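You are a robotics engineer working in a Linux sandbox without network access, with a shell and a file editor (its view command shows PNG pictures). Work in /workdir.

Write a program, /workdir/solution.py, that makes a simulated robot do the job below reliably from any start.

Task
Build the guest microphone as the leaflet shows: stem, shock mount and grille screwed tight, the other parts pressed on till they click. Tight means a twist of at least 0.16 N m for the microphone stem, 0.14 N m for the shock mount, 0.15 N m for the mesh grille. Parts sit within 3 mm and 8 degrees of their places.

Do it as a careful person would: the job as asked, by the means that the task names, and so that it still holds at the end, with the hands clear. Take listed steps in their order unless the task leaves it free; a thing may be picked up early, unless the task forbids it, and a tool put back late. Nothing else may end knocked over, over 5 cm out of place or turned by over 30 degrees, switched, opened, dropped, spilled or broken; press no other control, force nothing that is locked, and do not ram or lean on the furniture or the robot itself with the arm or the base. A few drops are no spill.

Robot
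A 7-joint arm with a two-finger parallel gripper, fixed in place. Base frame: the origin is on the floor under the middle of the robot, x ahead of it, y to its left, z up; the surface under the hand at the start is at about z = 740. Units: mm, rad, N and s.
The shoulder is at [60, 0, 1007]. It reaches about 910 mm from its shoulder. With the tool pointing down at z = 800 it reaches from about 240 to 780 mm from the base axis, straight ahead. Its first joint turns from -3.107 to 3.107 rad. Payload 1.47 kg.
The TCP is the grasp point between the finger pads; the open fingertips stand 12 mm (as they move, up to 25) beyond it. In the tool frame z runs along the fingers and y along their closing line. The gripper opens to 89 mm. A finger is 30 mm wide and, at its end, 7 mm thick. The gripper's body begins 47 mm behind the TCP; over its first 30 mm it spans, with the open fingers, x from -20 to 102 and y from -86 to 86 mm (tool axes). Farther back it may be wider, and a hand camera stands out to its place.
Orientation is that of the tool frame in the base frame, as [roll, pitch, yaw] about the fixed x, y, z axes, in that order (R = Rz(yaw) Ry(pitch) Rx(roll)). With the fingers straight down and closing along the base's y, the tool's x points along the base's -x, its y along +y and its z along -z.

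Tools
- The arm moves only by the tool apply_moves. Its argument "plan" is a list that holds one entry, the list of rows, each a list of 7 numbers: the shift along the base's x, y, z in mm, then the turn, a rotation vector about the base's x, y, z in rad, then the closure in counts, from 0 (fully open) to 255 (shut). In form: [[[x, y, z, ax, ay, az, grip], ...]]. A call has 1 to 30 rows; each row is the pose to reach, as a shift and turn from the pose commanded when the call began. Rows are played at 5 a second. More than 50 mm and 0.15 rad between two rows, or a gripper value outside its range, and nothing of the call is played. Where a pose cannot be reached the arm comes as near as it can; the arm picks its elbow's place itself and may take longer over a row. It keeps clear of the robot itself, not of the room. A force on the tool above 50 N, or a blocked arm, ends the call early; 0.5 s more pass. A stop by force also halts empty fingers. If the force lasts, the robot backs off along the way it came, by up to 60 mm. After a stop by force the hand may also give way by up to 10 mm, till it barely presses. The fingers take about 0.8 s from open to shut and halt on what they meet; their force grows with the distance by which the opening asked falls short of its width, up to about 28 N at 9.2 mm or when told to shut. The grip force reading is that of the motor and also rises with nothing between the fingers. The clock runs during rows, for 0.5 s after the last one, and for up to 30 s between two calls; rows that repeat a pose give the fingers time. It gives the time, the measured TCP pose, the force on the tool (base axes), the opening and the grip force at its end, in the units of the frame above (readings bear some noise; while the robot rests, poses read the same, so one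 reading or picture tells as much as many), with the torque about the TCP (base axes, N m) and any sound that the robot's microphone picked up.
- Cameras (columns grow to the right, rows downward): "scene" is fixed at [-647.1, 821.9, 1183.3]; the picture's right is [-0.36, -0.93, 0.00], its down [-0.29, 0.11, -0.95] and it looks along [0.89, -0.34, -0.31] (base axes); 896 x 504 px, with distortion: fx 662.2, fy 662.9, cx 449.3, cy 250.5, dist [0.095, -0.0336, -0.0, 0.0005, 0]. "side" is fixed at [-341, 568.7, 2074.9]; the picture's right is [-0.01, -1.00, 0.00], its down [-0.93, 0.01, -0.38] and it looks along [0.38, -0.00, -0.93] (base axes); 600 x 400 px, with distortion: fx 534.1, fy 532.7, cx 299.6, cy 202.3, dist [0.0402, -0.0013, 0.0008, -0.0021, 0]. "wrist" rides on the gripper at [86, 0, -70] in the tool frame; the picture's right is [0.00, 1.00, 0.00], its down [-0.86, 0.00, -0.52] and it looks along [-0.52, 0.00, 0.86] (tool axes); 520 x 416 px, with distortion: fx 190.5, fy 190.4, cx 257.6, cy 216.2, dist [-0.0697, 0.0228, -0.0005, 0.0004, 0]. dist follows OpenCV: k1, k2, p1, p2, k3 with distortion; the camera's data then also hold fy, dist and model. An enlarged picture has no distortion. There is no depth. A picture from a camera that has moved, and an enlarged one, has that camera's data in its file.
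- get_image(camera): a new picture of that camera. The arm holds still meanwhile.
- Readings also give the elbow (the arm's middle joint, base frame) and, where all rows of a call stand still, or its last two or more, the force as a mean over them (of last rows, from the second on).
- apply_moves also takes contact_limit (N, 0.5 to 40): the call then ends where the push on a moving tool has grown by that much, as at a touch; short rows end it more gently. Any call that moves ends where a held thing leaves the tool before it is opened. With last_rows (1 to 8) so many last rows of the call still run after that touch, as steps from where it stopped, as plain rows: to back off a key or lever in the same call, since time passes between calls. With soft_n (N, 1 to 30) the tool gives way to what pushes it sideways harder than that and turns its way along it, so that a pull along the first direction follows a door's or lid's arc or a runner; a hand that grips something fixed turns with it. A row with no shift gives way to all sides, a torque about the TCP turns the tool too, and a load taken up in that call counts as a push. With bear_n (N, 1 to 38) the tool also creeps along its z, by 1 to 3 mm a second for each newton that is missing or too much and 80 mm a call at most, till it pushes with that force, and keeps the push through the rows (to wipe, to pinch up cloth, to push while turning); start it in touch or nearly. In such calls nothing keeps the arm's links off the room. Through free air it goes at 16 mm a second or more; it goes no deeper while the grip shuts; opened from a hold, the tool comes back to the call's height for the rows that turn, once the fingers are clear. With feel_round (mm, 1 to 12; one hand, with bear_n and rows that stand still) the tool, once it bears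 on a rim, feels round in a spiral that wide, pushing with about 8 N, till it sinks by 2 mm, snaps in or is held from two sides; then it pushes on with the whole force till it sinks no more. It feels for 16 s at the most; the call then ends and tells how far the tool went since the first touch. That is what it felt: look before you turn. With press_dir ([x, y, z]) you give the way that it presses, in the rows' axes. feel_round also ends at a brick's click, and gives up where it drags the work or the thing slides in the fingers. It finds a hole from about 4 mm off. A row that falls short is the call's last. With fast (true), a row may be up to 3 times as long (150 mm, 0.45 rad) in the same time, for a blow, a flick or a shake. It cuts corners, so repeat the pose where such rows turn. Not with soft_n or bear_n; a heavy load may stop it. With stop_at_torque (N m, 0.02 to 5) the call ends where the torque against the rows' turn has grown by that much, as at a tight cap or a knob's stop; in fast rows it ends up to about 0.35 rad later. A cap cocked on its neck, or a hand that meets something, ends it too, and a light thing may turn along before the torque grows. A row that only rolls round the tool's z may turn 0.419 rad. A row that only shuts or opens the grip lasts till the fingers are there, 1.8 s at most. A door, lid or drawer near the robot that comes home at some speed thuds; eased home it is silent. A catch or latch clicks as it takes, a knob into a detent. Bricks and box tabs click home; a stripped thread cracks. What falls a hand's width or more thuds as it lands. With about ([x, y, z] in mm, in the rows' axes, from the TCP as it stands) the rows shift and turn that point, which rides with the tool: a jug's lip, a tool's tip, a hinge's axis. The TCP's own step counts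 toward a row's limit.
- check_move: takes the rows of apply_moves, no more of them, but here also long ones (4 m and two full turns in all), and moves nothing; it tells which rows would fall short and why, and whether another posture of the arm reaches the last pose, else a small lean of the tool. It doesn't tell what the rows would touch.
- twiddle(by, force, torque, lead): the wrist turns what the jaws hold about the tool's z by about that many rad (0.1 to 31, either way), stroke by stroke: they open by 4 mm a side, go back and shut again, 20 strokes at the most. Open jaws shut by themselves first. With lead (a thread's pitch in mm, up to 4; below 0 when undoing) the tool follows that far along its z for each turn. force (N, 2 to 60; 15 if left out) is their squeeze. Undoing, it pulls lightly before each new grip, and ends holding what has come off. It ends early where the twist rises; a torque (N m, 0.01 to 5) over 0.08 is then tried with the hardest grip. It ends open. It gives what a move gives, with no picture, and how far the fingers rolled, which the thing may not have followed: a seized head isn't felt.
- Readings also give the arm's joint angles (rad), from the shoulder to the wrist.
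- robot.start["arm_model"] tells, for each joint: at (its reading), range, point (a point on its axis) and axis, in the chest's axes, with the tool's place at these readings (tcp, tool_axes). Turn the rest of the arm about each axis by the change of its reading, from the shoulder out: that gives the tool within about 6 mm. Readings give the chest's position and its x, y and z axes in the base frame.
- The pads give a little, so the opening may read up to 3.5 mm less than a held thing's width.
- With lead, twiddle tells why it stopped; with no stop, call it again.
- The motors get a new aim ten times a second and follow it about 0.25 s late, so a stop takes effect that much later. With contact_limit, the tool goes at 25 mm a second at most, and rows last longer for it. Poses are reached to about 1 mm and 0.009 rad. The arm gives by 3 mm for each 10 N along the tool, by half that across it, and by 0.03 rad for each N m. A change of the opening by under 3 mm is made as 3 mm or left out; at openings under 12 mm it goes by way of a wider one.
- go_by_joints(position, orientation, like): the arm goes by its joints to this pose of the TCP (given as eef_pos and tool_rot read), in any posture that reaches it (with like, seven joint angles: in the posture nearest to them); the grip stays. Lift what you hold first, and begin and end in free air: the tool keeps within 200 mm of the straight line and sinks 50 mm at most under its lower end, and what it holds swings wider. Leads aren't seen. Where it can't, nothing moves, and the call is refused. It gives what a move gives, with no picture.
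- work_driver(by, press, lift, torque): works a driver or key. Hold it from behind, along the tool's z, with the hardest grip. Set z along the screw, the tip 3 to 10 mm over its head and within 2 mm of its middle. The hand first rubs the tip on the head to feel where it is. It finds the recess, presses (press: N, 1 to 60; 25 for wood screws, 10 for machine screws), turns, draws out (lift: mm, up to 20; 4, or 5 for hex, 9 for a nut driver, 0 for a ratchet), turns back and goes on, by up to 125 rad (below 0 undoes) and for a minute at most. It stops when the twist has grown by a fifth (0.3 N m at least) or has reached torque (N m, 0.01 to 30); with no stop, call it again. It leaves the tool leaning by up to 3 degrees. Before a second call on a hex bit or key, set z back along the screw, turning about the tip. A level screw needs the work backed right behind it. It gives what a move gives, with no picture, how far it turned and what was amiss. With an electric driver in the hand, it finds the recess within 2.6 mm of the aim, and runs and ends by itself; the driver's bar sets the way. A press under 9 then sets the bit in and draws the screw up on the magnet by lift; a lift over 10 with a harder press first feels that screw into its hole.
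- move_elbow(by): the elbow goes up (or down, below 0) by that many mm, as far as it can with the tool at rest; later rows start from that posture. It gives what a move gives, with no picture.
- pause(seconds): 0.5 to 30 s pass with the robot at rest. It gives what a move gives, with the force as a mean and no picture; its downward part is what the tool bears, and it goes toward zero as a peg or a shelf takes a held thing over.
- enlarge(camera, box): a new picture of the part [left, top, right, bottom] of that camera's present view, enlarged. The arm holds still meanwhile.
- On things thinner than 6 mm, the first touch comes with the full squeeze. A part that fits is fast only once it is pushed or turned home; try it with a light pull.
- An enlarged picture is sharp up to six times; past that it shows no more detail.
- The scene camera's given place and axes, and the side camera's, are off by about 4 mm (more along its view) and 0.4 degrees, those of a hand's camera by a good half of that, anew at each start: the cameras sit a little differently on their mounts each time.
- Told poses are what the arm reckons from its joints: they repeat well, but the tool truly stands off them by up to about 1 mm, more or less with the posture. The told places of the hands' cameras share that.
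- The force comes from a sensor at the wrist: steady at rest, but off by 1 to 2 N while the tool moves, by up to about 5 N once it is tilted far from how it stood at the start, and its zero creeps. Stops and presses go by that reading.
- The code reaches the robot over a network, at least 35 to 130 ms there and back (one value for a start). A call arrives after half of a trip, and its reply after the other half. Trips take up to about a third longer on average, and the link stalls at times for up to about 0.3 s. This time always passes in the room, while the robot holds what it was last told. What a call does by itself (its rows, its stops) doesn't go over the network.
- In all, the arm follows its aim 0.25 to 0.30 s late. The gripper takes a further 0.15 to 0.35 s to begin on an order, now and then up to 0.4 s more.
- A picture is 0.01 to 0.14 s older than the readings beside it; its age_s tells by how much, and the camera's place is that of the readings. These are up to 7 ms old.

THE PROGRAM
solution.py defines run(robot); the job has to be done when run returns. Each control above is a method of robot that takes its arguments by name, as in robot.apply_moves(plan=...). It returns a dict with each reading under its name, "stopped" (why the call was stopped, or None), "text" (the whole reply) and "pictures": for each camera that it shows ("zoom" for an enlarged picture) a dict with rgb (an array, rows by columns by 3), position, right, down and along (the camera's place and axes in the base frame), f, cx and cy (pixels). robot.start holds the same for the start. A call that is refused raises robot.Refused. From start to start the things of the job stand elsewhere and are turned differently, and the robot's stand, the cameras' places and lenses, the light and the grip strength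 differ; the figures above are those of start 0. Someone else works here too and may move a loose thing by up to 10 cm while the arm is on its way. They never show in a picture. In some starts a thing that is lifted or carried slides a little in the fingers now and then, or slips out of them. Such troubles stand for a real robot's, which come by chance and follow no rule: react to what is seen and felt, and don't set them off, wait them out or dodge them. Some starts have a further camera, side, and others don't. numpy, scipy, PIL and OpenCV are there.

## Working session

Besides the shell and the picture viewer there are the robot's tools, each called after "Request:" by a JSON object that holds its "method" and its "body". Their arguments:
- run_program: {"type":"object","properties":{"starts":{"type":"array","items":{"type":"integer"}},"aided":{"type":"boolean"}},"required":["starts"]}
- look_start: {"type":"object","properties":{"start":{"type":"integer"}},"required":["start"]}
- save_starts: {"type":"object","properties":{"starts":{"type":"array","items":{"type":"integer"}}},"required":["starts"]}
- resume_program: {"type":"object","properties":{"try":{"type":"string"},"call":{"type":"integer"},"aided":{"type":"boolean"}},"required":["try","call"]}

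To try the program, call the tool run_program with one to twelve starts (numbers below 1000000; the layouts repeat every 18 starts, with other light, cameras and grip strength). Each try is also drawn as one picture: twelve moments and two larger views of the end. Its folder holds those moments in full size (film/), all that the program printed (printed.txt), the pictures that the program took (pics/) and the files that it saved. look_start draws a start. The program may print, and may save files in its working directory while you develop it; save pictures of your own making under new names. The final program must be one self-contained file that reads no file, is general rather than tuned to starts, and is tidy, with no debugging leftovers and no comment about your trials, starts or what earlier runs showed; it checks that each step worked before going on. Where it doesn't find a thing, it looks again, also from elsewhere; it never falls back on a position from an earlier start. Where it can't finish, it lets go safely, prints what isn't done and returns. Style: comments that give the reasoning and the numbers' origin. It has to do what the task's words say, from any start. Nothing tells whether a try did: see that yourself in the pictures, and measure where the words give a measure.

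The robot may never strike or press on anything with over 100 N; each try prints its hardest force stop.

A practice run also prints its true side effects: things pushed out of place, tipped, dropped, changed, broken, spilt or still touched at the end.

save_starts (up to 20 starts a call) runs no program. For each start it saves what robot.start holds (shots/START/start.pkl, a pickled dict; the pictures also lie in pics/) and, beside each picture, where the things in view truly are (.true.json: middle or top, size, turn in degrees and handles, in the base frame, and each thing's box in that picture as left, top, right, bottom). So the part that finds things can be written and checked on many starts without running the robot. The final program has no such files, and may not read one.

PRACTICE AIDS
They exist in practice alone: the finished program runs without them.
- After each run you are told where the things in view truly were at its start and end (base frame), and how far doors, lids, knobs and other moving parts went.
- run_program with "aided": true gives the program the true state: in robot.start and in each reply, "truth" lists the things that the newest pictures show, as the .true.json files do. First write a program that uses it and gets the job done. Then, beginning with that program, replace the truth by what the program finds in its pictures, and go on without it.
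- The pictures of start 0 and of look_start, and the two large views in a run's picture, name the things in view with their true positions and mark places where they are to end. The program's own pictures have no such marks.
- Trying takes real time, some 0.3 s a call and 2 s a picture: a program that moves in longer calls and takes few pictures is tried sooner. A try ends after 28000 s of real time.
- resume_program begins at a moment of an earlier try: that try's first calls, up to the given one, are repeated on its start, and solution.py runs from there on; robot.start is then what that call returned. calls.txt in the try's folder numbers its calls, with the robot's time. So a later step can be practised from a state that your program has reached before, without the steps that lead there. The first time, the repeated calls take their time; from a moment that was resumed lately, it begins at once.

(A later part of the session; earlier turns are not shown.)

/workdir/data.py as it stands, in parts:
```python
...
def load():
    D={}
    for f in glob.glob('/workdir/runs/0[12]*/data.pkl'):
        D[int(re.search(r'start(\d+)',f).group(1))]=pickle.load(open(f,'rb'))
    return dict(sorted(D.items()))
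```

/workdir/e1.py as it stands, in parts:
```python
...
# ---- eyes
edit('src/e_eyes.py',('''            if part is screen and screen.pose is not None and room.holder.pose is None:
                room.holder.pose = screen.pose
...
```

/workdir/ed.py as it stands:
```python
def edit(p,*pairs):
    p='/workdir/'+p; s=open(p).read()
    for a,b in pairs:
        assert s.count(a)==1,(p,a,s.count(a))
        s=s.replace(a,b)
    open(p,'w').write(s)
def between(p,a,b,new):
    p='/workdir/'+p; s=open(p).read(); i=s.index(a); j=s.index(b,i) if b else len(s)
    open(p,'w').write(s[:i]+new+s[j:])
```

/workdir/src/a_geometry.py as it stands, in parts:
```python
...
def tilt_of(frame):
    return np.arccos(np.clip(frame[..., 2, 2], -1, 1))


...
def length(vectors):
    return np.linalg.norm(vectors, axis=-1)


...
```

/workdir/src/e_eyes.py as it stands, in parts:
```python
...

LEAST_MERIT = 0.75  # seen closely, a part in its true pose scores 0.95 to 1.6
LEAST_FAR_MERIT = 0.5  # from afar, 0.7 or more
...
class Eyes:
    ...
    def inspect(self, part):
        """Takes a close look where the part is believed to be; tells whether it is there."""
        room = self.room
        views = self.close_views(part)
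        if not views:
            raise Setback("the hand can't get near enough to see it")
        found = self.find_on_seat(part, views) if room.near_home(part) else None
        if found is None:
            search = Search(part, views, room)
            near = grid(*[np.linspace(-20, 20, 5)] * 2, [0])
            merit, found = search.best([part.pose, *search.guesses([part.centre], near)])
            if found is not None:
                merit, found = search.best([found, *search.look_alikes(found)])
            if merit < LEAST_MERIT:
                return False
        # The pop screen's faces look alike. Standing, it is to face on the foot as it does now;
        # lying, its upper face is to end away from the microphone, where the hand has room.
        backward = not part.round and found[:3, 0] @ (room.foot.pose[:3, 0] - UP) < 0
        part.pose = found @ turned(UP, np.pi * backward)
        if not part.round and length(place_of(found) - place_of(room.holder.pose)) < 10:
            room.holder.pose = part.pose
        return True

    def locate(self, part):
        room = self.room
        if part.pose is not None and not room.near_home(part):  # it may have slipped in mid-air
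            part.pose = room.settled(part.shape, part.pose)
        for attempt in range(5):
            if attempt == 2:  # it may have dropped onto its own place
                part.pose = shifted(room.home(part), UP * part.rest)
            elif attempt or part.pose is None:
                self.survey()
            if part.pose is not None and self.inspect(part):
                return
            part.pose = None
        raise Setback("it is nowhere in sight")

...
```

```bash
cd /workdir && cat src/a_geometry.py src/c_arm.py; cat t41.py; cat mk.sh
```

```text
from collections import Counter, namedtuple
from contextlib import suppress
from copy import copy
from dataclasses import dataclass
from functools import cached_property
from itertools import product

import cv2
import numpy as np
from numpy.linalg import inv
from scipy.spatial.transform import Rotation


class Setback(Exception):
    """A step did not work out; the caller may look again and retry."""


class Cramped(Setback):
    """The arm stopped short of the robot's own body."""


class Slipped(Setback):
    """The part has left the fingers."""


# ----------------------------------------------------------------------------------------------
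# Poses: 4 x 4 matrices in mm, one or a stack of them
# ----------------------------------------------------------------------------------------------

EX, EY, UP = np.eye(3)


def pose(position=(0, 0, 0), turn=(0, 0, 0)):
    """The pose at a position, turned by a rotation vector."""
    position, turn = np.broadcast_arrays(np.asarray(position, float), np.asarray(turn, float))
    result = np.zeros(position.shape[:-1] + (4, 4))
    matrices = Rotation.from_rotvec(np.array(turn).reshape(-1, 3)).as_matrix()
    result[..., :3, :3] = matrices.reshape(turn.shape + (3,))
    result[..., :3, 3] = position
    result[..., 3, 3] = 1
    return result


def turned(axis, angles):
    return pose(turn=np.multiply.outer(angles, axis))


def shifted(frame, shift):
    return pose(shift) @ frame


def place_of(frame):
    return frame[..., :3, 3]


def axis_of(frame):
    return frame[..., :3, 2]


def heading_of(frame):
    return np.arctan2(frame[..., 1, 0], frame[..., 0, 0])


def tilt_of(frame):
    return np.arccos(np.clip(frame[..., 2, 2], -1, 1))


def carry(frame, points):
    """Points given in a frame (or in each of a stack of frames), in the frame's parent."""
    return points @ np.swapaxes(frame[..., :3, :3], -1, -2) + frame[..., None, :3, 3]


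def step_between(start, end):
    """Shift and rotation vector, in the base's axes, that lead from one pose to another."""
    turn = end[..., :3, :3] @ np.swapaxes(start[..., :3, :3], -1, -2)
    vector = Rotation.from_matrix(turn.reshape(-1, 3, 3)).as_rotvec().reshape(turn.shape[:-1])
    return np.concatenate([place_of(end) - place_of(start), vector], axis=-1)


def stepped(start, step):
    result = pose(turn=step[..., 3:]) @ start
    result[..., :3, 3] = place_of(start) + step[..., :3]
    return result


def length(vectors):
    return np.linalg.norm(vectors, axis=-1)


def unit(vectors):
    return vectors / np.maximum(length(vectors), 1e-9)[..., None]


def wrapped(angles):
    return (angles + np.pi) % (2 * np.pi) - np.pi


def full_circle(count):
    return np.arange(count) * 2 * np.pi / count


def grid(*axes):
    return np.stack(np.meshgrid(*axes, indexing="ij"), axis=-1).reshape(-1, len(axes))


def midpoints(span, spacing):
    """Evenly spread fractions of a span, about one for each spacing."""
    count = max(1, round(span / spacing))
    return (np.arange(count) + 0.5) / count


# ----------------------------------------------------------------------------------------------
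# The arm
# ----------------------------------------------------------------------------------------------

FULL_OPENING = 89.0
FINGER_HALF_WIDTH = 15.0
HAND_DOWN = turned(EY, np.pi)  # fingers down; the camera is on the -x side and looks along +x
SAFE_Z = 1040.0  # TCP height at which the fingertips pass 10 mm or more over the leaflet


def tip_reach(opening):
    """How far the fingertips stand beyond the TCP: 12 mm open, 25 shut, on 55 mm links."""
    return np.sqrt(55.0 ** 2 - (opening / 2 - 9.0) ** 2) - 30.0


def box_points(x, y, z, spacing):
    """Points on the faces of a box with the given ranges."""
    axes = [np.linspace(a, b, int(np.ceil(abs(b - a) / spacing)) + 1) for a, b in (x, y, z)]
    points = grid(*axes)
    return points[np.any((points == points.min(0)) | (points == points.max(0)), axis=1)]


def gripper_pieces(opening):
    """The gripper's outside in the tool frame, from the data sheet and from pictures of it."""
    tip, pad = tip_reach(opening), opening / 2
    width = (-FINGER_HALF_WIDTH, FINGER_HALF_WIDTH)
    finger = np.concatenate([box_points(width, (pad, pad + 7), (tip - 16, tip), 8),
                             grid([-5, 5], [pad + 14], [tip - 20, tip - 9]),  # a rib on its back
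                             box_points(width, (pad, pad + 14), (tip - 60, tip - 28), 16)])
    knuckle = box_points((-12, 12), (pad + 14, 57 + opening / 3), (-90, tip - 60), 24)
    palm = box_points((-25, 25), (-52, 52), (-75, -47), 26)
    return [finger, finger * [1, -1, 1], knuckle, knuckle * [1, -1, 1], palm]


def hand_points(opening):
    return np.concatenate([
        *gripper_pieces(opening),
        box_points((-38, 38), (-52, 52), (-150, -95), 28),  # housing
        box_points((-58, -38), (-16, 16), (-119, -80), 20),  # the box on its back
        box_points((-38, 38), (-58, 58), (-200, -170), 39),  # flange and its plug
        box_points((72, 104), (-17, 17), (-102, -60), 17),  # camera
        box_points((50, 80), (-15, 15), (-135, -115), 30),  # its bracket
    ])


LINK_RADII = np.array([55.0] * 7 + [60, 55, 48])
# A mast stands on the robot at about (-105, 170). The upper arm meets it with the first joint at
# 1.85, and turns of the hand can add 0.3 to what is planned.
MAST_SIDE = 1.55


class Kinematics:
    """The arm's joints, for many poses at once, with the elbow upright (third joint at zero)."""

    def __init__(self, start):
        model = start["arm_model"]
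        chest = pose(start["chest position"])
        chest[:3, :3] = np.transpose(start["chest axes"])
        tool = pose(model["tcp"])
        tool[:3, :3] = np.transpose(model["tool_axes"])
        self.tool = chest @ tool
        self.readings = np.array(model["at"])
        self.points = carry(chest, np.array(model["point"]))
        self.axes = unit(np.array(model["axis"]) @ chest[:3, :3].T)
        # Plans stay off the stops, the stretched elbow and the straight wrist (sixth joint at
        # zero), where the wrist would flip.
        self.low, self.high = (np.array(model["range"]) + [0.08, -0.08]).T
        self.low[3], self.low[5] = 0.45, 0.25

    def forward(self, joints):
        """Tool poses, and a point and the direction of each joint's axis."""
        frame = np.tile(np.eye(4), (len(joints), 1, 1))
        points, axes = [], []
        for point, axis, change in zip(self.points, self.axes, (joints - self.readings).T):
            points.append(carry(frame, point[None])[:, 0])
            axes.append(frame[:, :3, :3] @ axis)
            frame = frame @ pose(point) @ turned(axis, change) @ pose(-point)
        return frame @ self.tool, np.stack(points, axis=1), np.stack(axes, axis=1)

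    def follow(self, tools, seed):
        """Joint angles near the seed for each tool pose (damped least squares), and which fit."""
        joints = np.array(np.broadcast_to(seed, (len(tools), 7)))
        joints[:, 0] += joints[:, 2]
        joints[:, 2] = 0
        scale = np.array([1 / 300] * 3 + [1] * 3)  # 300 mm weigh as much as a radian
        active = np.arange(len(tools))
        for _ in range(40):
            reached, points, axes = self.forward(joints[active])
            error = step_between(reached, tools[active]) * scale
            far = length(error) > 5e-4
            if not far.any():
                return joints, np.ones(len(tools), bool)
            levers = np.cross(axes, place_of(reached)[:, None] - points)
            jacobian = (np.concatenate([levers, axes], axis=2) * scale)[far]
            jacobian[:, 2] = 0
            normal = jacobian @ np.swapaxes(jacobian, 1, 2) + 1e-3 * np.eye(7)
            change = np.linalg.solve(normal, jacobian @ error[far, :, None])[..., 0]
            active = active[far]
            joints[active] += change / np.maximum(1, np.abs(change).max(1, keepdims=True) / 0.4)
        return joints, ~np.isin(np.arange(len(tools)), active)

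    def solve(self, tools):
        """Joint angles for each tool pose, and which of them are usable."""
        away = place_of(tools) - 250 * axis_of(tools) - self.points[0]  # shoulder to wrist
        seed = np.tile([0.0, 0.3, 0.0, 1.7, 0.0, 1.2, 0.0], (len(tools), 1))
        seed[:, 0] = np.arctan2(away[:, 1], away[:, 0])
        seed[:, 6] = wrapped(seed[:, 0] - heading_of(tools))
        joints, fits = self.follow(tools, seed)
        joints[:, [0, 4, 6]] = wrapped(joints[:, [0, 4, 6]])
        return joints, fits & np.all((joints > self.low) & (joints < self.high), axis=1)

    def link_centres(self, joints):
        """Centres of balls that hold the forearm, the elbow and the wrist."""
        tools, points, axes = self.forward(joints)
        forearm = [points[:, 5] - axes[:, 4] * back for back in range(0, 350, 57)]
        return np.stack(forearm + [points[:, 3], points[:, 6],
                                   place_of(tools) - 240 * axis_of(tools)], axis=1)


class Arm:
    """Moves the hand through what is known of the room, and keeps the last readings."""

    def __init__(self, robot, room):
        self.robot, self.room = robot, room
        self.kinematics = Kinematics(robot.start)
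        self.asked_opening = FULL_OPENING
        self.held = None  # the part in the fingers
        self.hold = None  # its pose in the tool frame
        self.held_width = 0.0
        self.clicked = False  # since this was last cleared
        self.read(robot.start)

    def read(self, reply):
        self.reply = reply
        turn = Rotation.from_euler("xyz", reply["tool_rot"]).as_rotvec()
        self.tool = pose(reply["eef_pos"], turn)
        self.joints = np.array(reply["joint angles"])
        self.opening = reply["gripper_width"]
        heard = str(reply.get("heard"))  # a push fit snaps going in, and pops coming out
        self.clicked = (self.clicked or "snap" in heard or "click" in heard) and "pop" not in heard
        if self.held:
            self.held.pose = self.tool @ self.hold

    def take_hold(self, part, hold):
        self.held, self.hold = part, hold
        part.pose = self.tool @ hold

    def play(self, steps, **options):
        """Runs rows (shift and turn from here) and tells whether a stop ended them."""
        closure = np.clip(255 * (1 - self.asked_opening / FULL_OPENING), 0, 255)
        rows = [[*map(float, step), float(closure)] for step in steps]
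        try:
            self.read(self.robot.apply_moves(plan=[rows], **options))
        except self.robot.Refused as refusal:
            raise Setback(f"a move was refused ({refusal})") from refusal
        stop = self.reply["stopped"] or ""
        if self.held and self.opening < self.held_width / 2:
            self.held = None
            raise Slipped("it slipped out of the fingers")
        if self.held and "left the tool" in stop:
            raise Slipped("the pads no longer feel it")
        if "robot's body" in stop:
            raise Cramped("the arm came too near the robot's body")
        if "passed its limit" in stop or "blocked" in stop:
            raise Setback("the hand met something")
        return bool(stop)

    def set_opening(self, opening):
        self.asked_opening = min(opening, FULL_OPENING)
        self.play(np.zeros((1, 6)))

    def bear(self, force, rows, **options):
        """Presses down with a force for so many rows."""
        self.play(np.zeros((rows, 6)), bear_n=force, press_dir=[0, 0, -1], **options)

    def relax(self, force):
        """Takes off such a push. The arm's aim then lies about 0.75 mm a newton deeper than the
        hand; a stop by force on the way up brings the two together again."""
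        self.play(np.outer(np.linspace(0.075, 0.75, 10) * force, [0, 0, 1, 0, 0, 0]),
                  contact_limit=force / 2)

    def right_elbow(self, slack):
        """The elbow drifts aside as the hand turns. Past the slack (mm), it is put upright."""
        joints, _ = self.kinematics.follow(self.tool[None], self.joints)
        if length(self.kinematics.forward(joints)[1][0, 3] - self.reply["elbow"]) > slack:
            with suppress(self.robot.Refused):
                self.read(self.robot.move_elbow(by=80))

    def glide(self, *legs):
        """Runs along chains of close poses, easing off at the end of each chain."""
        path, stalls = np.concatenate([self._eased(leg) for leg in legs]), 0
        while len(path):
            if stalls or len(path) > 8:
                self.right_elbow(15 if self.joints[0] > MAST_SIDE - 0.2 else 45)
            steps = step_between(self.tool, path[:30 if not stalls else 2])
            # Rotation vectors jump at half a turn, so a call ends short of that.
            count = int(np.argmax(np.append(length(steps[:, 3:]) > 2.4, True)))
            try:
                self.play(steps[:count])
            except Cramped:  # go on from there in short calls, with the elbow raised between them
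                stalls += 1
                if stalls > 2:
                    raise
                left = step_between(self.tool, path[:count])
                path = path[np.argmin(length(left[:, :3]) + 300 * length(left[:, 3:])):]
                continue
            if length(place_of(self.tool) - place_of(path[count - 1])) > 12:
                raise Setback("the arm fell short of its aim")
            path = path[count:]

    @staticmethod
    def _eased(leg):
        steps = step_between(leg[:-1], leg[1:])
        # A row may go 50 mm and 0.15 rad; the rest is room for the arm's lag.
        cost = np.maximum(length(steps[:, :3]) / 45, length(steps[:, 3:]) / 0.115) + 1e-9
        along = np.append(0, np.cumsum(cost))
        paces = np.array([0.5] + [1.0] * max(0, int(np.ceil(along[-1] - 1.3))) + [0.6, 0.2])
        marks = np.interp(np.cumsum(paces) / paces.sum() * along[-1], along, np.arange(len(leg)))
        index = np.minimum(marks.astype(int), len(steps) - 1)
        return stepped(leg[index], steps[index] * (marks - index)[:, None])

    def slide(self, target):
        """A straight move."""
        self.glide(np.stack([self.tool, target]))

    def feel(self, target, pace=20.0, force=3.5):
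        """A straight move, by pace mm a row, that ends at a touch; tells whether it did.

        The force reads up to 2 N off on the move, so a lighter touch could not be trusted.
        """
        step = step_between(self.tool, target)
        count = int(np.clip(np.ceil(max(length(step[:3]) / pace, length(step[3:]) / 0.1)), 1, 30))
        return self.play(np.outer(np.arange(1, count + 1) / count, step), contact_limit=force)

    def moving_points(self):
        points = hand_points(self.opening)
        if self.held:
            shape = self.held.shape
            points = np.r_[points, carry(self.hold, np.r_[shape.extremes, shape.spots[:100]])]
        return points

    def gaps(self, tools, joints, points, ignore=()):
        """For each pose: the gaps between things and the arm, which carries these points in its
        tool frame, and the arm's least height over the table."""
        room, ignore = self.room, (*ignore, self.held)
        links, hand = self.kinematics.link_centres(joints), carry(tools, points)
        column = length(hand[..., :2] - self.kinematics.points[0, :2]) - 75  # the arm's own foot
        gaps = np.c_[room.distance(links, ignore, horizon=90) - LINK_RADII,
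                     np.minimum(room.distance(hand, ignore), column)]
        return gaps, np.minimum((room.height(links) - LINK_RADII).min(1), room.height(hand).min(1))

    def ranked(self, paths, points, margin, ignore=(), merits=0.0):
        """Of short paths (a stack of stacks of poses), those that the arm can follow with a
        margin to all things. First come those with most air round them and least travel."""
        keep = np.flatnonzero(self.room.height(carry(paths, points)).min(axis=(1, 2)) > 1.5)
        if len(keep):
            joints, usable = self.kinematics.solve(paths[keep].reshape(-1, 4, 4))
            usable = usable.reshape(len(keep), -1).all(1)
            keep, joints = keep[usable], joints.reshape(len(keep), -1, 7)[usable]
        if not len(keep):
            return paths[keep]
        tools = paths[keep].reshape(-1, 4, 4)
        gaps, heights = self.gaps(tools, joints.reshape(-1, 7), points, ignore)
        gaps, heights = gaps.reshape(len(keep), -1), heights.reshape(len(keep), -1)
        free = (gaps.min(1) > margin) & (heights.min(1) > 1.5)
        cost = (np.sqrt(((30 - gaps).clip(0) ** 2).sum(1)) / 10
                + 2 * length(joints[:, 0] - self.joints)
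                + 10 * (np.abs(joints[..., 6]).max(1) - 2.4).clip(0)  # the last joint near its stop
                + 60 * (joints[..., 0].max(1) - MAST_SIDE).clip(0)
                - np.broadcast_to(merits, len(paths))[keep])
        return paths[keep[free][np.argsort(cost[free])]]

    def climb(self, tool, joints, points, inward):
        """The way up from a pose, perhaps sloping towards the robot, as far as it is in reach
        and has 12 mm of air (or, less a little, as much as at its foot). Gives poses and joints."""
        slope = UP + inward * unit((self.kinematics.points[0] - place_of(tool)) * (1, 1, 0))
        tools = shifted(tool, np.outer(np.arange(0, 460, 10), slope))
        joints, fits = self.kinematics.follow(tools, joints)
        gaps = self.gaps(tools, joints, points)[0].min(1)
        good = fits & (joints[:, 3] > 0.4) & (gaps >= min(12, gaps[0] - 2))
        count = 1 + np.argmin(np.append(good[1:], False))
        return tools[:count], joints[:count]

    def route(self, target):
        """Legs of the lowest free way to a pose: up, across by the joints, down. Or None."""
        kinematics, points = self.kinematics, self.moving_points()
        ends = (self.tool, self.joints), (target, kinematics.solve(target[None])[0][0])
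        lowest = min(self.tool[2, 3], target[2, 3])
        for slopes in product((0, 0.7), repeat=2):
            climbs = [self.climb(*end, points, slope) for end, slope in zip(ends, slopes)]
            for level in lowest + np.arange(0, 400, 30):
                (up, first), (down, last) = (
                    (tools[:count], joints[count - 1]) for tools, joints in climbs
                    for count in [max(1, np.sum(tools[:, 2, 3] < level + 5))])
                middle = np.linspace(first, last, int(np.abs(last - first).max() / 0.03) + 2)
                across = kinematics.forward(middle)[0]
                # Across, the hand keeps 18 mm of air (less only near an end that has less), and
                # stays over the height of loose parts, since one may have been moved unseen.
                gaps, heights = self.gaps(across, middle, points)
                gaps, way = gaps.min(1), np.abs(middle - first).max(1)
                needed = np.minimum(gaps[0] - 1 + 25 * way, gaps[-1] - 1 + 25 * (way[-1] - way))
                if np.all(gaps >= np.clip(needed, 3, 18)) and heights.min() > 64:
                    across[0], across[-1] = up[-1], down[-1]
                    return [leg for leg in (up, across, down[::-1]) if len(leg) > 1]
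        return None

    def allows(self, poses):
        """Asks the robot whether it can follow these poses without meeting itself."""
        rows, turn = [], np.zeros(3)
        for step in step_between(self.tool, poses):  # past half a turn, keep the way round
            ways = step[3:] + np.outer((0, -2 * np.pi), unit(step[3:]))
            turn = ways[np.argmin(length(ways - turn))]
            rows.append([*map(float, step[:3]), *map(float, turn), 0.0])
        try:
            return "fall short" not in self.robot.check_move(plan=[rows])["text"]
        except self.robot.Refused:
            return False

    def go_to_first(self, paths):
        """Goes to the start of the first of these paths to which there is a way; gives that path,
        or None."""
        for path in paths[:8]:
            legs = self.route(path[0])
            if legs:
                way = np.concatenate(legs)
                if self.allows(np.r_[way[np.linspace(0, len(way) - 1, 16).astype(int)], path]):
                    self.glide(*legs)
                    return path
        return None
"""replay of close looks with a displaced belief: python t41.py RUNGLOBS SHIFT [every]"""
from t36 import *
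def cases(d):
    T=open(d+'/log.txt').read()
    m=re.search(r'correction \[(.*?)\]',T)
    if not m: return []
    corr=pose(vec(m[1])[:3]); L=T.split('\n'); out=[]; n=0
    rooms=sorted(glob.glob(d+'/o/*_room.pkl')); ins=sorted(int(f[-16:-12]) for f in glob.glob(d+'/o/*_inspect.jpg'))
    lines=[l for k,l in enumerate(L) if l.startswith('  inspect True') and L[k+1].startswith('pick')]
    ns=sorted({int(os.path.basename(f)[:4]) for f in glob.glob(d+'/o/*.jpg') if 'clutter' not in f}); zs=sorted(glob.glob(d+'/pics/*zoom.png'))
    if len(lines)!=len(rooms) or len(ns)!=len(zs): print('skip',d,len(ns),len(zs)); return []
    Z=dict(zip(ns,zs))
    for f,l in zip(rooms,lines):
        k=int(f[-13:-9]); m=re.search(r'True ([\d.]+) (.*?) c=\[(.*?)\] tilt=([\d.]+) err=\[(.*?)\] true tilt=(\d+)',l)
        if m: out.append((d,f,[Z[i] for i in ins if i<=k][-3:],corr,vec(m[3])-vec(m[5]),int(m[6]),length(vec(m[5]))))
    return out
_tint={}
def rd(f):
    j=json.load(open(f[:-4]+'.json')); j['rgb']=cv2.imread(f)[:,:,::-1]; return j
def one(c):
    d,f,pics,corr,tc,tt,err0=c
    if d not in _tint:
        vs=[View(rd(g)) for g in sorted(glob.glob(d+'/pics/*zoom.png'))[:8]]
        _tint[d]=np.median(np.concatenate([v.tones[v.green] for v in vs]),0)
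    R=pickle.load(open(f,'rb')); room=Room()
    for t in [room.board,room.foot,room.leaflet,room.holder,*room.parts]: t.pose=R['poses'].get(t.name)
    room.built=room.parts[:R['built']]; part=[p for p in room.parts if p.name==R['part']][0]
    if room.near_home(part): return None
    views=[]
    for n in pics:
        v=View(rd(n),_tint[d]); tool=v.frame@inv(MOUNT); v.frame=v.frame@corr
        v.logs=blanked(v,v.logs,[carry(tool,p) for p in gripper_pieces(R['reply']['gripper_width'])]); views.append(v)
    rng=np.random.default_rng(int(f[-13:-9])+len(d)); a=rng.uniform(0,7); s=float(sys.argv[2])*(err0<5)
    if s:
        c0=part.centre; part.pose=pose(c0+s*np.array([np.cos(a),np.sin(a),0]),UP*rng.uniform(0,7))@pose(-c0)@part.pose
    e=Eyes.__new__(Eyes); e.room=room; e.close_views=lambda p:views
    ms=[]; sb=Search.best
    def best(s,g):
        r=sb(s,g); ms.append(r[0]); return r
    Search.best=best; t0=time.process_time(); ok=e.inspect(part); Search.best=sb
    return f[5:-9],part.name,ok,round(float(ms[-1]),2),round(float(length(part.centre-tc)),1),round(float(abs(np.degrees(tilt_of(part.pose))-tt))),time.process_time()-t0
if __name__=='__main__':
    from multiprocessing import Pool
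    cs=[c for g in sys.argv[1].split(',') for d in sorted(glob.glob('runs/'+g)) for c in cases(d)]
    every=int(sys.argv[3]) if len(sys.argv)>3 else 1
    cs=[c for k,c in enumerate(cs) if k%every==0 or c[-1]>5]
    R=[r for r in Pool(2).map(one,cs) if r]
    for r in R:
        if r[2] and (r[4]>4 or r[5]>15): print('WRONG',r[:6])
    print(len(R),'not found',sum(not r[2] for r in R),'cpu',np.mean([r[6] for r in R]).round(1))
    for n in sorted({r[1] for r in R}):
        g=[r for r in R if r[1]==n and r[2] and r[4]<=4 and r[5]<=15]
        print(n,len(g),'of',sum(r[1]==n for r in R),np.percentile([r[3] for r in g] or [0],[0,10,50]),np.percentile([r[4] for r in g] or [0],[50,90]))
#!/bin/bash
# mk.sh dev|final
cd /workdir
if [ "$1" = final ]; then cat src/0_head.py src/[a-z]_*.py > solution.py; else cat src/[a-z]_*.py harness.py > solution.py; fi
python -m py_compile solution.py
```

```bash
cd /workdir && python - <<'E'
import json,glob
for s in (200,201,202,203,204,205):
    f=sorted(glob.glob(f'shots/{s}/pics/*.true.json')) or sorted(glob.glob(f'shots/{s}/*.true.json'))
    seen=set()
    for g in f:
        j=json.load(open(g))
        for t in (j if isinstance(j,list) else j.get('things',j)):
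            n=t.get('name')
            if 'screen' in n and n not in seen:
                seen.add(n); print(s,{k:v for k,v in t.items() if k!='box'})
E
grep -h "inspect.*pop screen" runs/06[0-4]*/log.txt | head -40
```

```text
200 {'name': 'pop screen', 'centre': [74.0, 739.0, 857.0], 'size': [13.0, 80.0, 222.0], 'yaw': -45.0, 'tilt': 0, 'foot_top_z': [746.0, 968.0]}
201 {'name': 'pop screen', 'centre': [475.0, 370.0, 857.0], 'size': [13.0, 80.0, 222.0], 'yaw': -90.0, 'tilt': 0, 'foot_top_z': [746.0, 968.0]}
202 {'name': 'pop screen', 'centre': [475.0, 520.0, 857.0], 'size': [13.0, 80.0, 222.0], 'yaw': -90.0, 'tilt': 0, 'foot_top_z': [746.0, 968.0]}
203 {'name': 'pop screen', 'centre': [145.0, 668.0, 857.0], 'size': [13.0, 80.0, 222.0], 'yaw': -45.0, 'tilt': 0, 'foot_top_z': [746.0, 968.0]}
204 {'name': 'pop screen', 'centre': [39.0, 704.0, 857.0], 'size': [13.0, 80.0, 222.0], 'yaw': -45.0, 'tilt': 0, 'foot_top_z': [746.0, 968.0]}
205 {'name': 'pop screen', 'centre': [74.0, 739.0, 857.0], 'size': [13.0, 80.0, 222.0], 'yaw': -45.0, 'tilt': 0, 'foot_top_z': [746.0, 968.0]}
inspect pop screen cpu=63
  inspect True 0.97 pop screen c=[474.1 321.1 858.4] tilt=0.2 err=[-0.9  1.1  1.4] true tilt=0 yaw=-90.0/-90.0
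inspect pop screen cpu=94
  inspect True 1.04 pop screen c=[109.3 704.2 858.9] tilt=0.3 err=[-0.7  0.2  1.9] true tilt=0 yaw=-45.0/-45.0
inspect pop screen cpu=69
  inspect False 0.64 pop screen c=[477.5 374.2 857. ] tilt=0.3 err=[2.5 3.2 0. ] true tilt=0 yaw=-88.9/-90.0
inspect pop screen cpu=90
  inspect False 0.64 pop screen c=[476.8 373.  857.4] tilt=0.8 err=[1.8 2.  0.4] true tilt=0 yaw=-90.2/-90.0
inspect pop screen cpu=92
  inspect False 0.00 pop screen c=[467.5 180.1 878.5] tilt=0.0 err=[  -7.5 -190.9   21.5] true tilt=0 yaw=-92.4/-90.0
inspect pop screen cpu=137
  inspect True 0.85 pop screen c=[474.7 373.2 858.5] tilt=0.4 err=[-0.3  2.2  1.5] true tilt=0 yaw=-90.0/-90.0
inspect pop screen cpu=93
  inspect True 0.93 pop screen c=[475.1 519.3 858.1] tilt=0.2 err=[ 0.1 -0.7  1.1] true tilt=0 yaw=-90.3/-90.0
inspect pop screen cpu=92
  inspect True 1.00 pop screen c=[144.7 667.6 859. ] tilt=0.2 err=[-0.3 -0.4  2. ] true tilt=0 yaw=-44.9/-45.0
inspect pop screen cpu=69
  inspect True 1.05 pop screen c=[ 39.8 705.2 857.9] tilt=0.3 err=[0.8 1.2 0.9] true tilt=0 yaw=-44.7/-45.0
inspect pop screen cpu=103
  inspect True 1.00 pop screen c=[ 74.8 741.2 859.3] tilt=0.3 err=[0.8 2.2 2.3] true tilt=0 yaw=-44.5/-45.0
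inspect pop screen cpu=81
  inspect True 0.89 pop screen c=[ 74.7 669.3 857.4] tilt=0.2 err=[0.7 1.3 0.4] true tilt=0 yaw=-44.8/-45.0
inspect pop screen cpu=83
  inspect True 0.85 pop screen c=[477.8 319.9 858.6] tilt=0.3 err=[ 2.8 -0.1  1.6] true tilt=0 yaw=-90.1/-90.0
inspect pop screen cpu=60
  inspect True 0.95 pop screen c=[108.9 705.2 857.6] tilt=0.0 err=[-0.1  1.2  0.6] true tilt=0 yaw=-45.0/-45.0
inspect pop screen cpu=109
  inspect True 0.97 pop screen c=[ 38.3 703.3 857.7] tilt=0.2 err=[-0.7 -0.7  0.7] true tilt=0 yaw=-44.9/-45.0
inspect pop screen cpu=61
  inspect True 1.03 pop screen c=[424.5 470.6 858. ] tilt=0.0 err=[-0.5  0.6  1. ] true tilt=0 yaw=-90.1/-90.0
inspect pop screen cpu=60
  inspect True 0.89 pop screen c=[ 75.1 668.8 858.4] tilt=0.4 err=[1.1 0.8 1.4] true tilt=0 yaw=-45.1/-45.0
inspect pop screen cpu=65
  inspect True 0.94 pop screen c=[109.  705.6 859.1] tilt=0.3 err=[-1.   1.6  2.1] true tilt=0 yaw=-45.0/-45.0
inspect pop screen cpu=87
  inspect True 1.10 pop screen c=[110.6 633.8 858.8] tilt=0.1 err=[0.6 0.8 1.8] true tilt=0 yaw=-45.2/-45.0
inspect pop screen cpu=103
  inspect True 0.86 pop screen c=[143.4 668.  859.6] tilt=0.2 err=[-1.6  0.   2.6] true tilt=0 yaw=-44.7/-45.0
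inspect pop screen cpu=118
  inspect True 1.05 pop screen c=[109.1 705.  857.4] tilt=0.1 err=[0.1 1.  0.4] true tilt=0 yaw=-45.2/-45.0
```

```bash
cd /workdir && cp -r src src_bak10 && python - <<'E'
from ed import *
edit('src/e_eyes.py',
("""            if merit < LEAST_MERIT:
                return False
""","""            # The standing pop screen is thin and scores less, but nothing else resembles it.
            unmistakable = not part.round and found is not None and tilt_of(found) < 0.5
            if merit < (LEAST_FAR_MERIT if unmistakable else LEAST_MERIT):
                return False
"""),
("""LEAST_MERIT = 0.75  # seen closely, a part in its true pose scores 0.95 to 1.6""",
 """LEAST_MERIT = 0.75  # seen closely, a round part in its true pose scores 0.9 to 1.6"""),
("""            if part.pose is not None and self.inspect(part):
                return
            part.pose = None
""","""            if part.pose is not None:
                believed = part.centre
                # Far from where it was believed, it may have been half out of the pictures.
                if self.inspect(part) and (length(part.centre - believed) < 15
                                           or self.inspect(part)):
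                    return
            part.pose = None
"""))
E
./mk.sh dev && awk 'length>100' src/*.py | wc -l; cat harness.py | head -120
```

```text
0
# development wrapper: logs calls, fits and truth
import time as _t, traceback as _tb, os as _os, pickle as _pk
_log=open('log.txt','w',buffering=1); _truth={}; _B=[None]; _n=[0]; _last=[None]; _views=[]
np.set_printoptions(precision=2,suppress=True,linewidth=200)
def L(*a): print(*a,file=_log)
class _Proxy:
    def __init__(s,r):
        s._r=r; s.start=r.start; s.Refused=r.Refused; s._note(r.start)
    def _note(s,r):
        for t in r.get('truth') or []:
            o=_truth.get(t['name']); _truth[t['name']]=t
            if o and np.linalg.norm(np.subtract(o['centre'],t['centre']))>8 and not(_B[0] and _B[0].arm.held and _B[0].arm.held.name==t['name']): L(f"  TRUTH {t['name']} {o['centre']} -> {t['centre']} tilt {t['tilt']} at #{_n[0]}")
    def __getattr__(s,name):
        f=getattr(s._r,name)
        def g(**k):
            _n[0]+=1
            try: r=f(**k)
            except Exception as e: L(f'  #{_n[0]} {name} REFUSED {e}'); raise
            s._note(r)
            if name in('apply_moves','move_elbow'):
                rows=k.get('plan',[[[0]]])[0]; o={a:b for a,b in k.items() if a not in('plan','press_dir')}
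                L(f"  #{_n[0]} t={r['time_s']} n={len(rows)} {np.array(rows[-1])} {o or ''} -> {r['eef_pos']} w={r['gripper_width']} F={r['force']} Mz={r['moment'][2]} q={np.array(r['joint angles'])} {r.get('heard') or ''} {(r['stopped'] or '')[:90]}")
            elif name=='check_move':
                if 'every row' not in r['text']: L(f'  #{_n[0]} check {r["text"][:200]}')
            elif name=='enlarge': _last[0]=r['pictures']['zoom']['rgb']
            return r
        return g
def _err(t):
    tr=_truth.get(t.name)
    if t is None: return 'none'
    if t.pose is None: return f'{t.name} None'
    s=f'{t.name} c={t.centre.round(1)} tilt={np.degrees(tilt_of(t.pose)):.1f}'
    if tr: s+=f" err={(t.centre-tr['centre']).round(1)} true tilt={tr['tilt']}"
    if t.name in('microphone foot','pop screen'): s+=f" yaw={np.degrees(heading_of(t.pose)):.1f}/{tr and tr['yaw']}"
    return s
def _draw(view,things,tag):
    im=(255*(view.rgb[:,:,::-1]/255)**0.75).astype(np.uint8).copy()
    im[~np.isfinite(view.logs[...,0])]//=2
    for t in things:
        if t.pose is None: continue
        c=visible_edges(t,view,[o for o in _B[0].room.known() if o.name!=t.name])
        for u in view.pixels(carry(t.pose,t.shape.edges[c])):
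            if np.abs(u).max()<5000: cv2.circle(im,tuple((u*8).round().astype(int)),6,(0,0,255),-1,cv2.LINE_AA,3)
    _os.makedirs('o',exist_ok=True); cv2.imwrite(f'o/{view.n:04d}_{tag}.jpg',im)
def _wrap(cls,name,after=None,before=True):
    f=getattr(cls,name)
    def g(self,*a,**k):
        if before: L(f"{name} {a[0].name if a and hasattr(a[0],'name') else ''} cpu={_t.process_time():.0f}")
        try: r=f(self,*a,**k)
        except Setback as e:
            if before: L(f'SETBACK in {name}: {e}')
            raise
        if after: after(self,r,*a,**k)
        return r
    setattr(cls,name,g)
_sup=[0]; _sups=[]; _fe=fit_edges
def fit_edges(*a,**k):
    r=_fe(*a,**k); _sup[0]=r[0]; _sups.append(r[0]); return r
_merit=[0,0]
def _a(s,r,*a): r.rgb=_last[0]; r.n=_n[0]; _views.append(r); del _views[:-12]
_wrap(Eyes,'take',_a,False)
def _a(s,r,*a): _merit[1]=_merit[0]; _merit[0]=r[0]
_wrap(Search,'best',_a,False)
def _a(s,r,t,*a):
    t=copy(t); t.pose=r
    if t.name=='microphone foot': t.shape=FOOT_SHAPE
    L(f'  spot {_merit[0]:.2f} {_merit[1]:.2f}',_err(t))
_wrap(Eyes,'spot',_a,False)
def _a(s,r):
    for t in s.room.known(): L('  =',_err(t))
    L('  correction',step_between(np.eye(4),s.correction)*[1,1,1,1e3,1e3,1e3])
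    for v in _views[-12:]: _draw(v,s.room.known(),'survey')
    cv2.imwrite(f'o/{_n[0]:04d}_clutter.jpg',(s.room.clutter.clip(0,60)*4).astype(np.uint8))
_wrap(Eyes,'survey',_a)
def _a(s,r,*a): L('  calibrate supports',np.array(_sups[-10:]))
_wrap(Eyes,'calibrate',_a)
def _a(s,r,t):
    L(f'  inspect {r} {_merit[0]:.2f}',_err(t))
    for v in _views[-3:]: _draw(v,[t],'inspect')
_wrap(Eyes,'inspect',_a)
def _a(s,r,t,v):
    L('  on_seat',r is not None,np.array(_sups[-12:]))
_wrap(Eyes,'find_on_seat',_a,False)
def _a(s,r,t,v,*a,**k): L(f'  check {r} {_sup[0]:.2f} pic {v.n}',_err(t)); _draw(v,[t]+([s.arm.held] if s.arm.held else []),'check')
_wrap(Eyes,'check',_a,False)
_ch=Eyes.check_hold
def _g(s,vs):
    h=s.arm.hold; p=s.arm.held; del _sups[:]; r=_ch(s,vs); tr=_truth.get(p.name)
    L(f'  hold {r} H0={_sups[0]:.2f} H1={np.nanmax(_sups[1:]):.2f} pic {vs[0].n} moved {step_between(h,s.arm.hold)*[1,1,1,57,57,57]}',_err(p),'tool err',tr and ((p.centre-tr['centre'])@s.arm.tool[:3,:3]).round(1))
    for v in vs: _draw(v,[p],'hold')
    _pk.dump(dict(name=p.name,hold=h,tool=s.arm.tool,opening=s.arm.opening,truth=tr,views=[(cv2.imencode('.jpg',v.rgb,[1,97])[1],v.frame,v.focal,v.middle) for v in vs]),open(f'o/{vs[0].n:04d}_hold.pkl','wb'))
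    return r
Eyes.check_hold=_g
_ap=Builder.approach
def _g(s,p):
    _pk.dump(dict(part=p.name,poses={t.name:t.pose for t in [s.room.board,*s.room.known()]},built=len(s.room.built),clutter=s.room.clutter.astype(np.float16),reply={k:v for k,v in s.arm.reply.items() if k not in('pictures','truth')}),open(f'o/{_n[0]:04d}_room.pkl','wb'))
    return _ap(s,p)
Builder.approach=_g
def _a(s,r,p): L(f'  approach slant={180-np.degrees(tilt_of(r[1])):.0f} lean={180-np.degrees(tilt_of(r[0])):.0f} hold={place_of(r[1])}')
_wrap(Builder,'approach',_a)
def _a(s,r,p): L(f'  inserted over_seat={p.pose[2,3]-s.room.home(p)[2,3]:.1f}')
_wrap(Builder,'insert',_a)
for _m in ('pick','park','screw','press','back_off','advance','retire'): _wrap(Builder,_m)
def _a(s,r,*a): _B[0]=s
_wrap(Builder,'__init__',_a,False)
_run=run
def run(robot):
    t0=_t.time()
    try: _run(_Proxy(robot))
    except Exception: L(_tb.format_exc()); print('CRASH',_tb.format_exc()[-300:])
    L(f'END calls={_n[0]} real={_t.time()-t0:.0f} cpu={_t.process_time():.0f}')
```

Request:
{"method": "run_program", "body": {"starts": [126,127,128,129,130,131,132], "aided": true}}

```text
start 126: the program ran to its end; ended at 649 s after 438 calls; force stops 0; side effects: none; picture: runs/065_start126/film.png
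truly, at the start (base frame, mm): microphone stem middle [41.0, 680.0, 759.0], turned -1.0 degrees; shock mount middle [-55.0, 522.0, 765.0], turned -155.0 degrees; microphone body middle [64.0, 468.0, 767.0], turned 21.0 degrees; microphone capsule middle [233.0, 404.0, 757.0], turned -137.0 degrees; mesh grille middle [377.0, 409.0, 769.0], turned -71.0 degrees; foam cover middle [268.0, 308.0, 775.0], turned 138.0 degrees; pop screen middle [4.0, 739.0, 857.0], turned -45.0 degrees; green work board middle [138.0, 534.0, 751.0], turned -45.0 degrees; microphone foot middle [166.0, 562.0, 763.0], turned -45.0 degrees
truly, at the end (base frame, mm): microphone stem middle [186.0, 542.0, 799.0], turned 8.0 degrees; shock mount middle [186.0, 542.0, 846.0], turned 157.0 degrees; microphone body middle [186.0, 542.0, 890.0], turned -4.0 degrees; microphone capsule middle [186.0, 542.0, 940.0], turned -129.0 degrees; mesh grille middle [186.0, 542.0, 945.0], turned -32.0 degrees; foam cover middle [186.0, 542.0, 954.0], turned 148.0 degrees; pop screen middle [132.0, 596.0, 876.0], turned -45.0 degrees; microphone foot middle [166.0, 562.0, 763.0], turned -45.0 degrees; green work board middle [138.0, 534.0, 751.0], turned -45.0 degrees; guest microphone leaflet middle [358.0, 812.0, 873.0], turned -50.0 degrees
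The microphone is built.

start 127: the program ran to its end; ended at 698 s after 439 calls; force stops 0; side effects: none; picture: runs/065_start127/film.png
truly, at the start (base frame, mm): microphone stem middle [95.0, 605.0, 759.0], turned -97.0 degrees; shock mount middle [216.0, 805.0, 762.0], turned -169.0 degrees; microphone body middle [225.0, 340.0, 767.0], turned -137.0 degrees; microphone capsule middle [293.0, 631.0, 757.0], turned -70.0 degrees; mesh grille middle [487.0, 320.0, 768.0], turned -61.0 degrees; foam cover middle [469.0, 476.0, 773.0], turned 163.0 degrees; pop screen middle [110.0, 704.0, 857.0], turned -45.0 degrees; purple t-shirt middle [724.0, 354.0, 784.0], its own corners (two of the hem, then the upper outer ends) [[652.0, 415.0, 743.0], [744.0, 360.0, 742.0], [576.0, 320.0, 752.0], [718.0, 445.0, 741.0]], the middle of its top edge [780.0, 254.0, 745.0], 12% lying open
truly, at the end (base frame, mm): microphone stem middle [293.0, 507.0, 799.0], turned -27.0 degrees; shock mount middle [293.0, 507.0, 846.0], turned -113.0 degrees; microphone body middle [293.0, 507.0, 890.0], turned -138.0 degrees; microphone capsule middle [293.0, 507.0, 940.0], turned -101.0 degrees; mesh grille middle [293.0, 507.0, 945.0], turned -5.0 degrees; foam cover middle [293.0, 507.0, 954.0], turned 174.0 degrees; pop screen middle [239.0, 561.0, 876.0], turned -45.0 degrees; microphone foot middle [273.0, 527.0, 763.0], turned -45.0 degrees; green work board middle [244.0, 499.0, 751.0], turned -45.0 degrees; guest microphone leaflet middle [535.0, 676.0, 873.0], turned -55.0 degrees
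The microphone is built.

start 128: the program ran to its end; ended at 716 s after 462 calls; force stops 0; side effects: none; picture: runs/065_start128/film.png
truly, at the start (base frame, mm): microphone stem middle [90.0, 581.0, 759.0], turned -156.0 degrees; shock mount middle [138.0, 675.0, 768.0], turned -45.0 degrees; microphone body middle [166.0, 445.0, 767.0], turned 3.0 degrees; microphone capsule middle [281.0, 634.0, 757.0], turned 155.0 degrees; mesh grille middle [473.0, 350.0, 763.0], turned 81.0 degrees; foam cover middle [310.0, 257.0, 775.0], turned -60.0 degrees; pop screen middle [74.0, 739.0, 857.0], turned -45.0 degrees
truly, at the end (base frame, mm): microphone stem middle [256.0, 542.0, 799.0], turned -2.0 degrees; shock mount middle [256.0, 542.0, 846.0], turned -39.0 degrees; microphone body middle [256.0, 542.0, 890.0], turned -65.0 degrees; microphone capsule middle [256.0, 542.0, 940.0], turned 160.0 degrees; mesh grille middle [256.0, 542.0, 945.0], turned 124.0 degrees; foam cover middle [256.0, 542.0, 954.0], turned -56.0 degrees; pop screen middle [203.0, 597.0, 876.0], turned -45.0 degrees; microphone foot middle [237.0, 562.0, 763.0], turned -45.0 degrees; green work board middle [209.0, 534.0, 751.0], turned -45.0 degrees; guest microphone leaflet middle [458.0, 763.0, 873.0], turned -38.0 degrees
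foam cover: it is not to be seen on its place
The microphone is built.

start 129: the program ran to its end; ended at 633 s after 401 calls; force stops 0; side effects: none; picture: runs/065_start129/film.png
truly, at the start (base frame, mm): microphone stem middle [396.0, 270.0, 759.0], turned 80.0 degrees; shock mount middle [576.0, 239.0, 762.0], turned 143.0 degrees; microphone body middle [305.0, -65.0, 767.0], turned 132.0 degrees; microphone capsule middle [406.0, 21.0, 757.0], turned -45.0 degrees; mesh grille middle [539.0, -133.0, 769.0], turned -156.0 degrees; foam cover middle [374.0, -149.0, 775.0], turned 165.0 degrees; pop screen middle [475.0, 370.0, 857.0], turned -90.0 degrees; microphone foot middle [465.0, 130.0, 763.0], turned -90.0 degrees; green work board middle [425.0, 130.0, 751.0], turned -90.0 degrees
truly, at the end (base frame, mm): microphone stem middle [464.0, 101.0, 799.0], turned -51.0 degrees; shock mount middle [464.0, 101.0, 846.0], turned 137.0 degrees; microphone body middle [464.0, 101.0, 890.0], turned -123.0 degrees; microphone capsule middle [464.0, 101.0, 940.0], turned -38.0 degrees; mesh grille middle [464.0, 101.0, 945.0], turned -117.0 degrees; foam cover middle [464.0, 101.0, 954.0], turned -159.0 degrees; pop screen middle [465.0, 177.0, 876.0], turned -92.0 degrees; microphone foot middle [464.0, 129.0, 763.0], turned -91.0 degrees; green work board middle [425.0, 130.0, 751.0], turned -90.0 degrees; guest microphone leaflet middle [748.0, 149.0, 873.0], turned -85.0 degrees
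The microphone is built.

start 130: the program ran to its end; ended at 799 s after 499 calls; force stops 0; side effects: none; picture: runs/065_start130/film.png
truly, at the start (base frame, mm): microphone stem middle [394.0, 494.0, 759.0], turned 27.0 degrees; shock mount middle [320.0, 505.0, 768.0], turned -105.0 degrees; microphone body middle [526.0, 117.0, 767.0], turned 13.0 degrees; microphone capsule middle [564.0, 336.0, 754.0], turned 123.0 degrees; mesh grille middle [331.0, 70.0, 769.0], turned 84.0 degrees; foam cover middle [291.0, -9.0, 773.0], turned -53.0 degrees; pop screen middle [475.0, 520.0, 857.0], turned -90.0 degrees; microphone foot middle [465.0, 280.0, 763.0], turned -90.0 degrees; green work board middle [425.0, 280.0, 751.0], turned -90.0 degrees
truly, at the end (base frame, mm): microphone stem middle [465.0, 251.0, 799.0], turned 108.0 degrees; shock mount middle [465.0, 251.0, 846.0], turned -128.0 degrees; microphone body middle [465.0, 251.0, 890.0], turned 112.0 degrees; microphone capsule middle [465.0, 251.0, 940.0], turned 120.0 degrees; mesh grille middle [465.0, 251.0, 945.0], turned 104.0 degrees; foam cover middle [465.0, 251.0, 954.0], turned 6.0 degrees; pop screen middle [467.0, 327.0, 876.0], turned -91.0 degrees; microphone foot middle [466.0, 279.0, 763.0], turned -91.0 degrees; green work board middle [425.0, 280.0, 751.0], turned -90.0 degrees; guest microphone leaflet middle [760.0, 305.0, 873.0], turned -77.0 degrees
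microphone stem: it did not go on
The microphone is built.

start 131: the program ran to its end; ended at 771 s after 493 calls; force stops 0; side effects: none; picture: runs/065_start131/film.png
truly, at the start (base frame, mm): microphone stem middle [186.0, 542.0, 759.0], turned 117.0 degrees; shock mount middle [262.0, 687.0, 762.0], turned -179.0 degrees; microphone body middle [414.0, 340.0, 767.0], turned 112.0 degrees; microphone capsule middle [308.0, 359.0, 757.0], turned 145.0 degrees; mesh grille middle [528.0, 429.0, 763.0], turned -42.0 degrees; foam cover middle [346.0, 192.0, 773.0], turned 68.0 degrees; pop screen middle [145.0, 668.0, 857.0], turned -45.0 degrees
truly, at the end (base frame, mm): microphone stem middle [327.0, 470.0, 799.0], turned -141.0 degrees; shock mount middle [327.0, 470.0, 846.0], turned 175.0 degrees; microphone body middle [327.0, 470.0, 890.0], turned -22.0 degrees; microphone capsule middle [327.0, 470.0, 940.0], turned 142.0 degrees; mesh grille middle [327.0, 470.0, 945.0], turned -17.0 degrees; foam cover middle [327.0, 470.0, 954.0], turned 85.0 degrees; pop screen middle [274.0, 525.0, 876.0], turned -46.0 degrees; microphone foot middle [308.0, 490.0, 763.0], turned -46.0 degrees; green work board middle [279.0, 463.0, 751.0], turned -45.0 degrees; guest microphone leaflet middle [507.0, 683.0, 873.0], turned -49.0 degrees
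microphone stem: the pop screen is not in sight
foam cover: it is not to be seen on its place
The microphone is built.

start 132: the program ran to its end; ended at 722 s after 449 calls; force stops 0; side effects: none; picture: runs/065_start132/film.png
truly, at the start (base frame, mm): microphone stem middle [29.0, 629.0, 759.0], turned 0.0 degrees; shock mount middle [-70.0, 603.0, 768.0], turned 49.0 degrees; microphone body middle [79.0, 493.0, 767.0], turned 46.0 degrees; microphone capsule middle [173.0, 413.0, 757.0], turned 169.0 degrees; mesh grille middle [432.0, 387.0, 769.0], turned -43.0 degrees; foam cover middle [329.0, 250.0, 775.0], turned 24.0 degrees; pop screen middle [39.0, 704.0, 857.0], turned -45.0 degrees; green work board middle [173.0, 499.0, 751.0], turned -45.0 degrees; microphone foot middle [202.0, 527.0, 763.0], turned -45.0 degrees
truly, at the end (base frame, mm): microphone stem middle [222.0, 505.0, 799.0], turned -7.0 degrees; shock mount middle [222.0, 505.0, 846.0], turned 11.0 degrees; microphone body middle [222.0, 505.0, 890.0], turned -16.0 degrees; microphone capsule middle [222.0, 505.0, 940.0], turned 172.0 degrees; mesh grille middle [222.0, 505.0, 945.0], turned -14.0 degrees; foam cover middle [222.0, 505.0, 954.0], turned 35.0 degrees; pop screen middle [171.0, 561.0, 876.0], turned -46.0 degrees; microphone foot middle [203.0, 526.0, 763.0], turned -47.0 degrees; green work board middle [173.0, 499.0, 751.0], turned -45.0 degrees; guest microphone leaflet middle [416.0, 730.0, 873.0], turned -55.0 degrees
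mesh grille: it did not go on
foam cover: the pads no longer feel it
The microphone is built.
```

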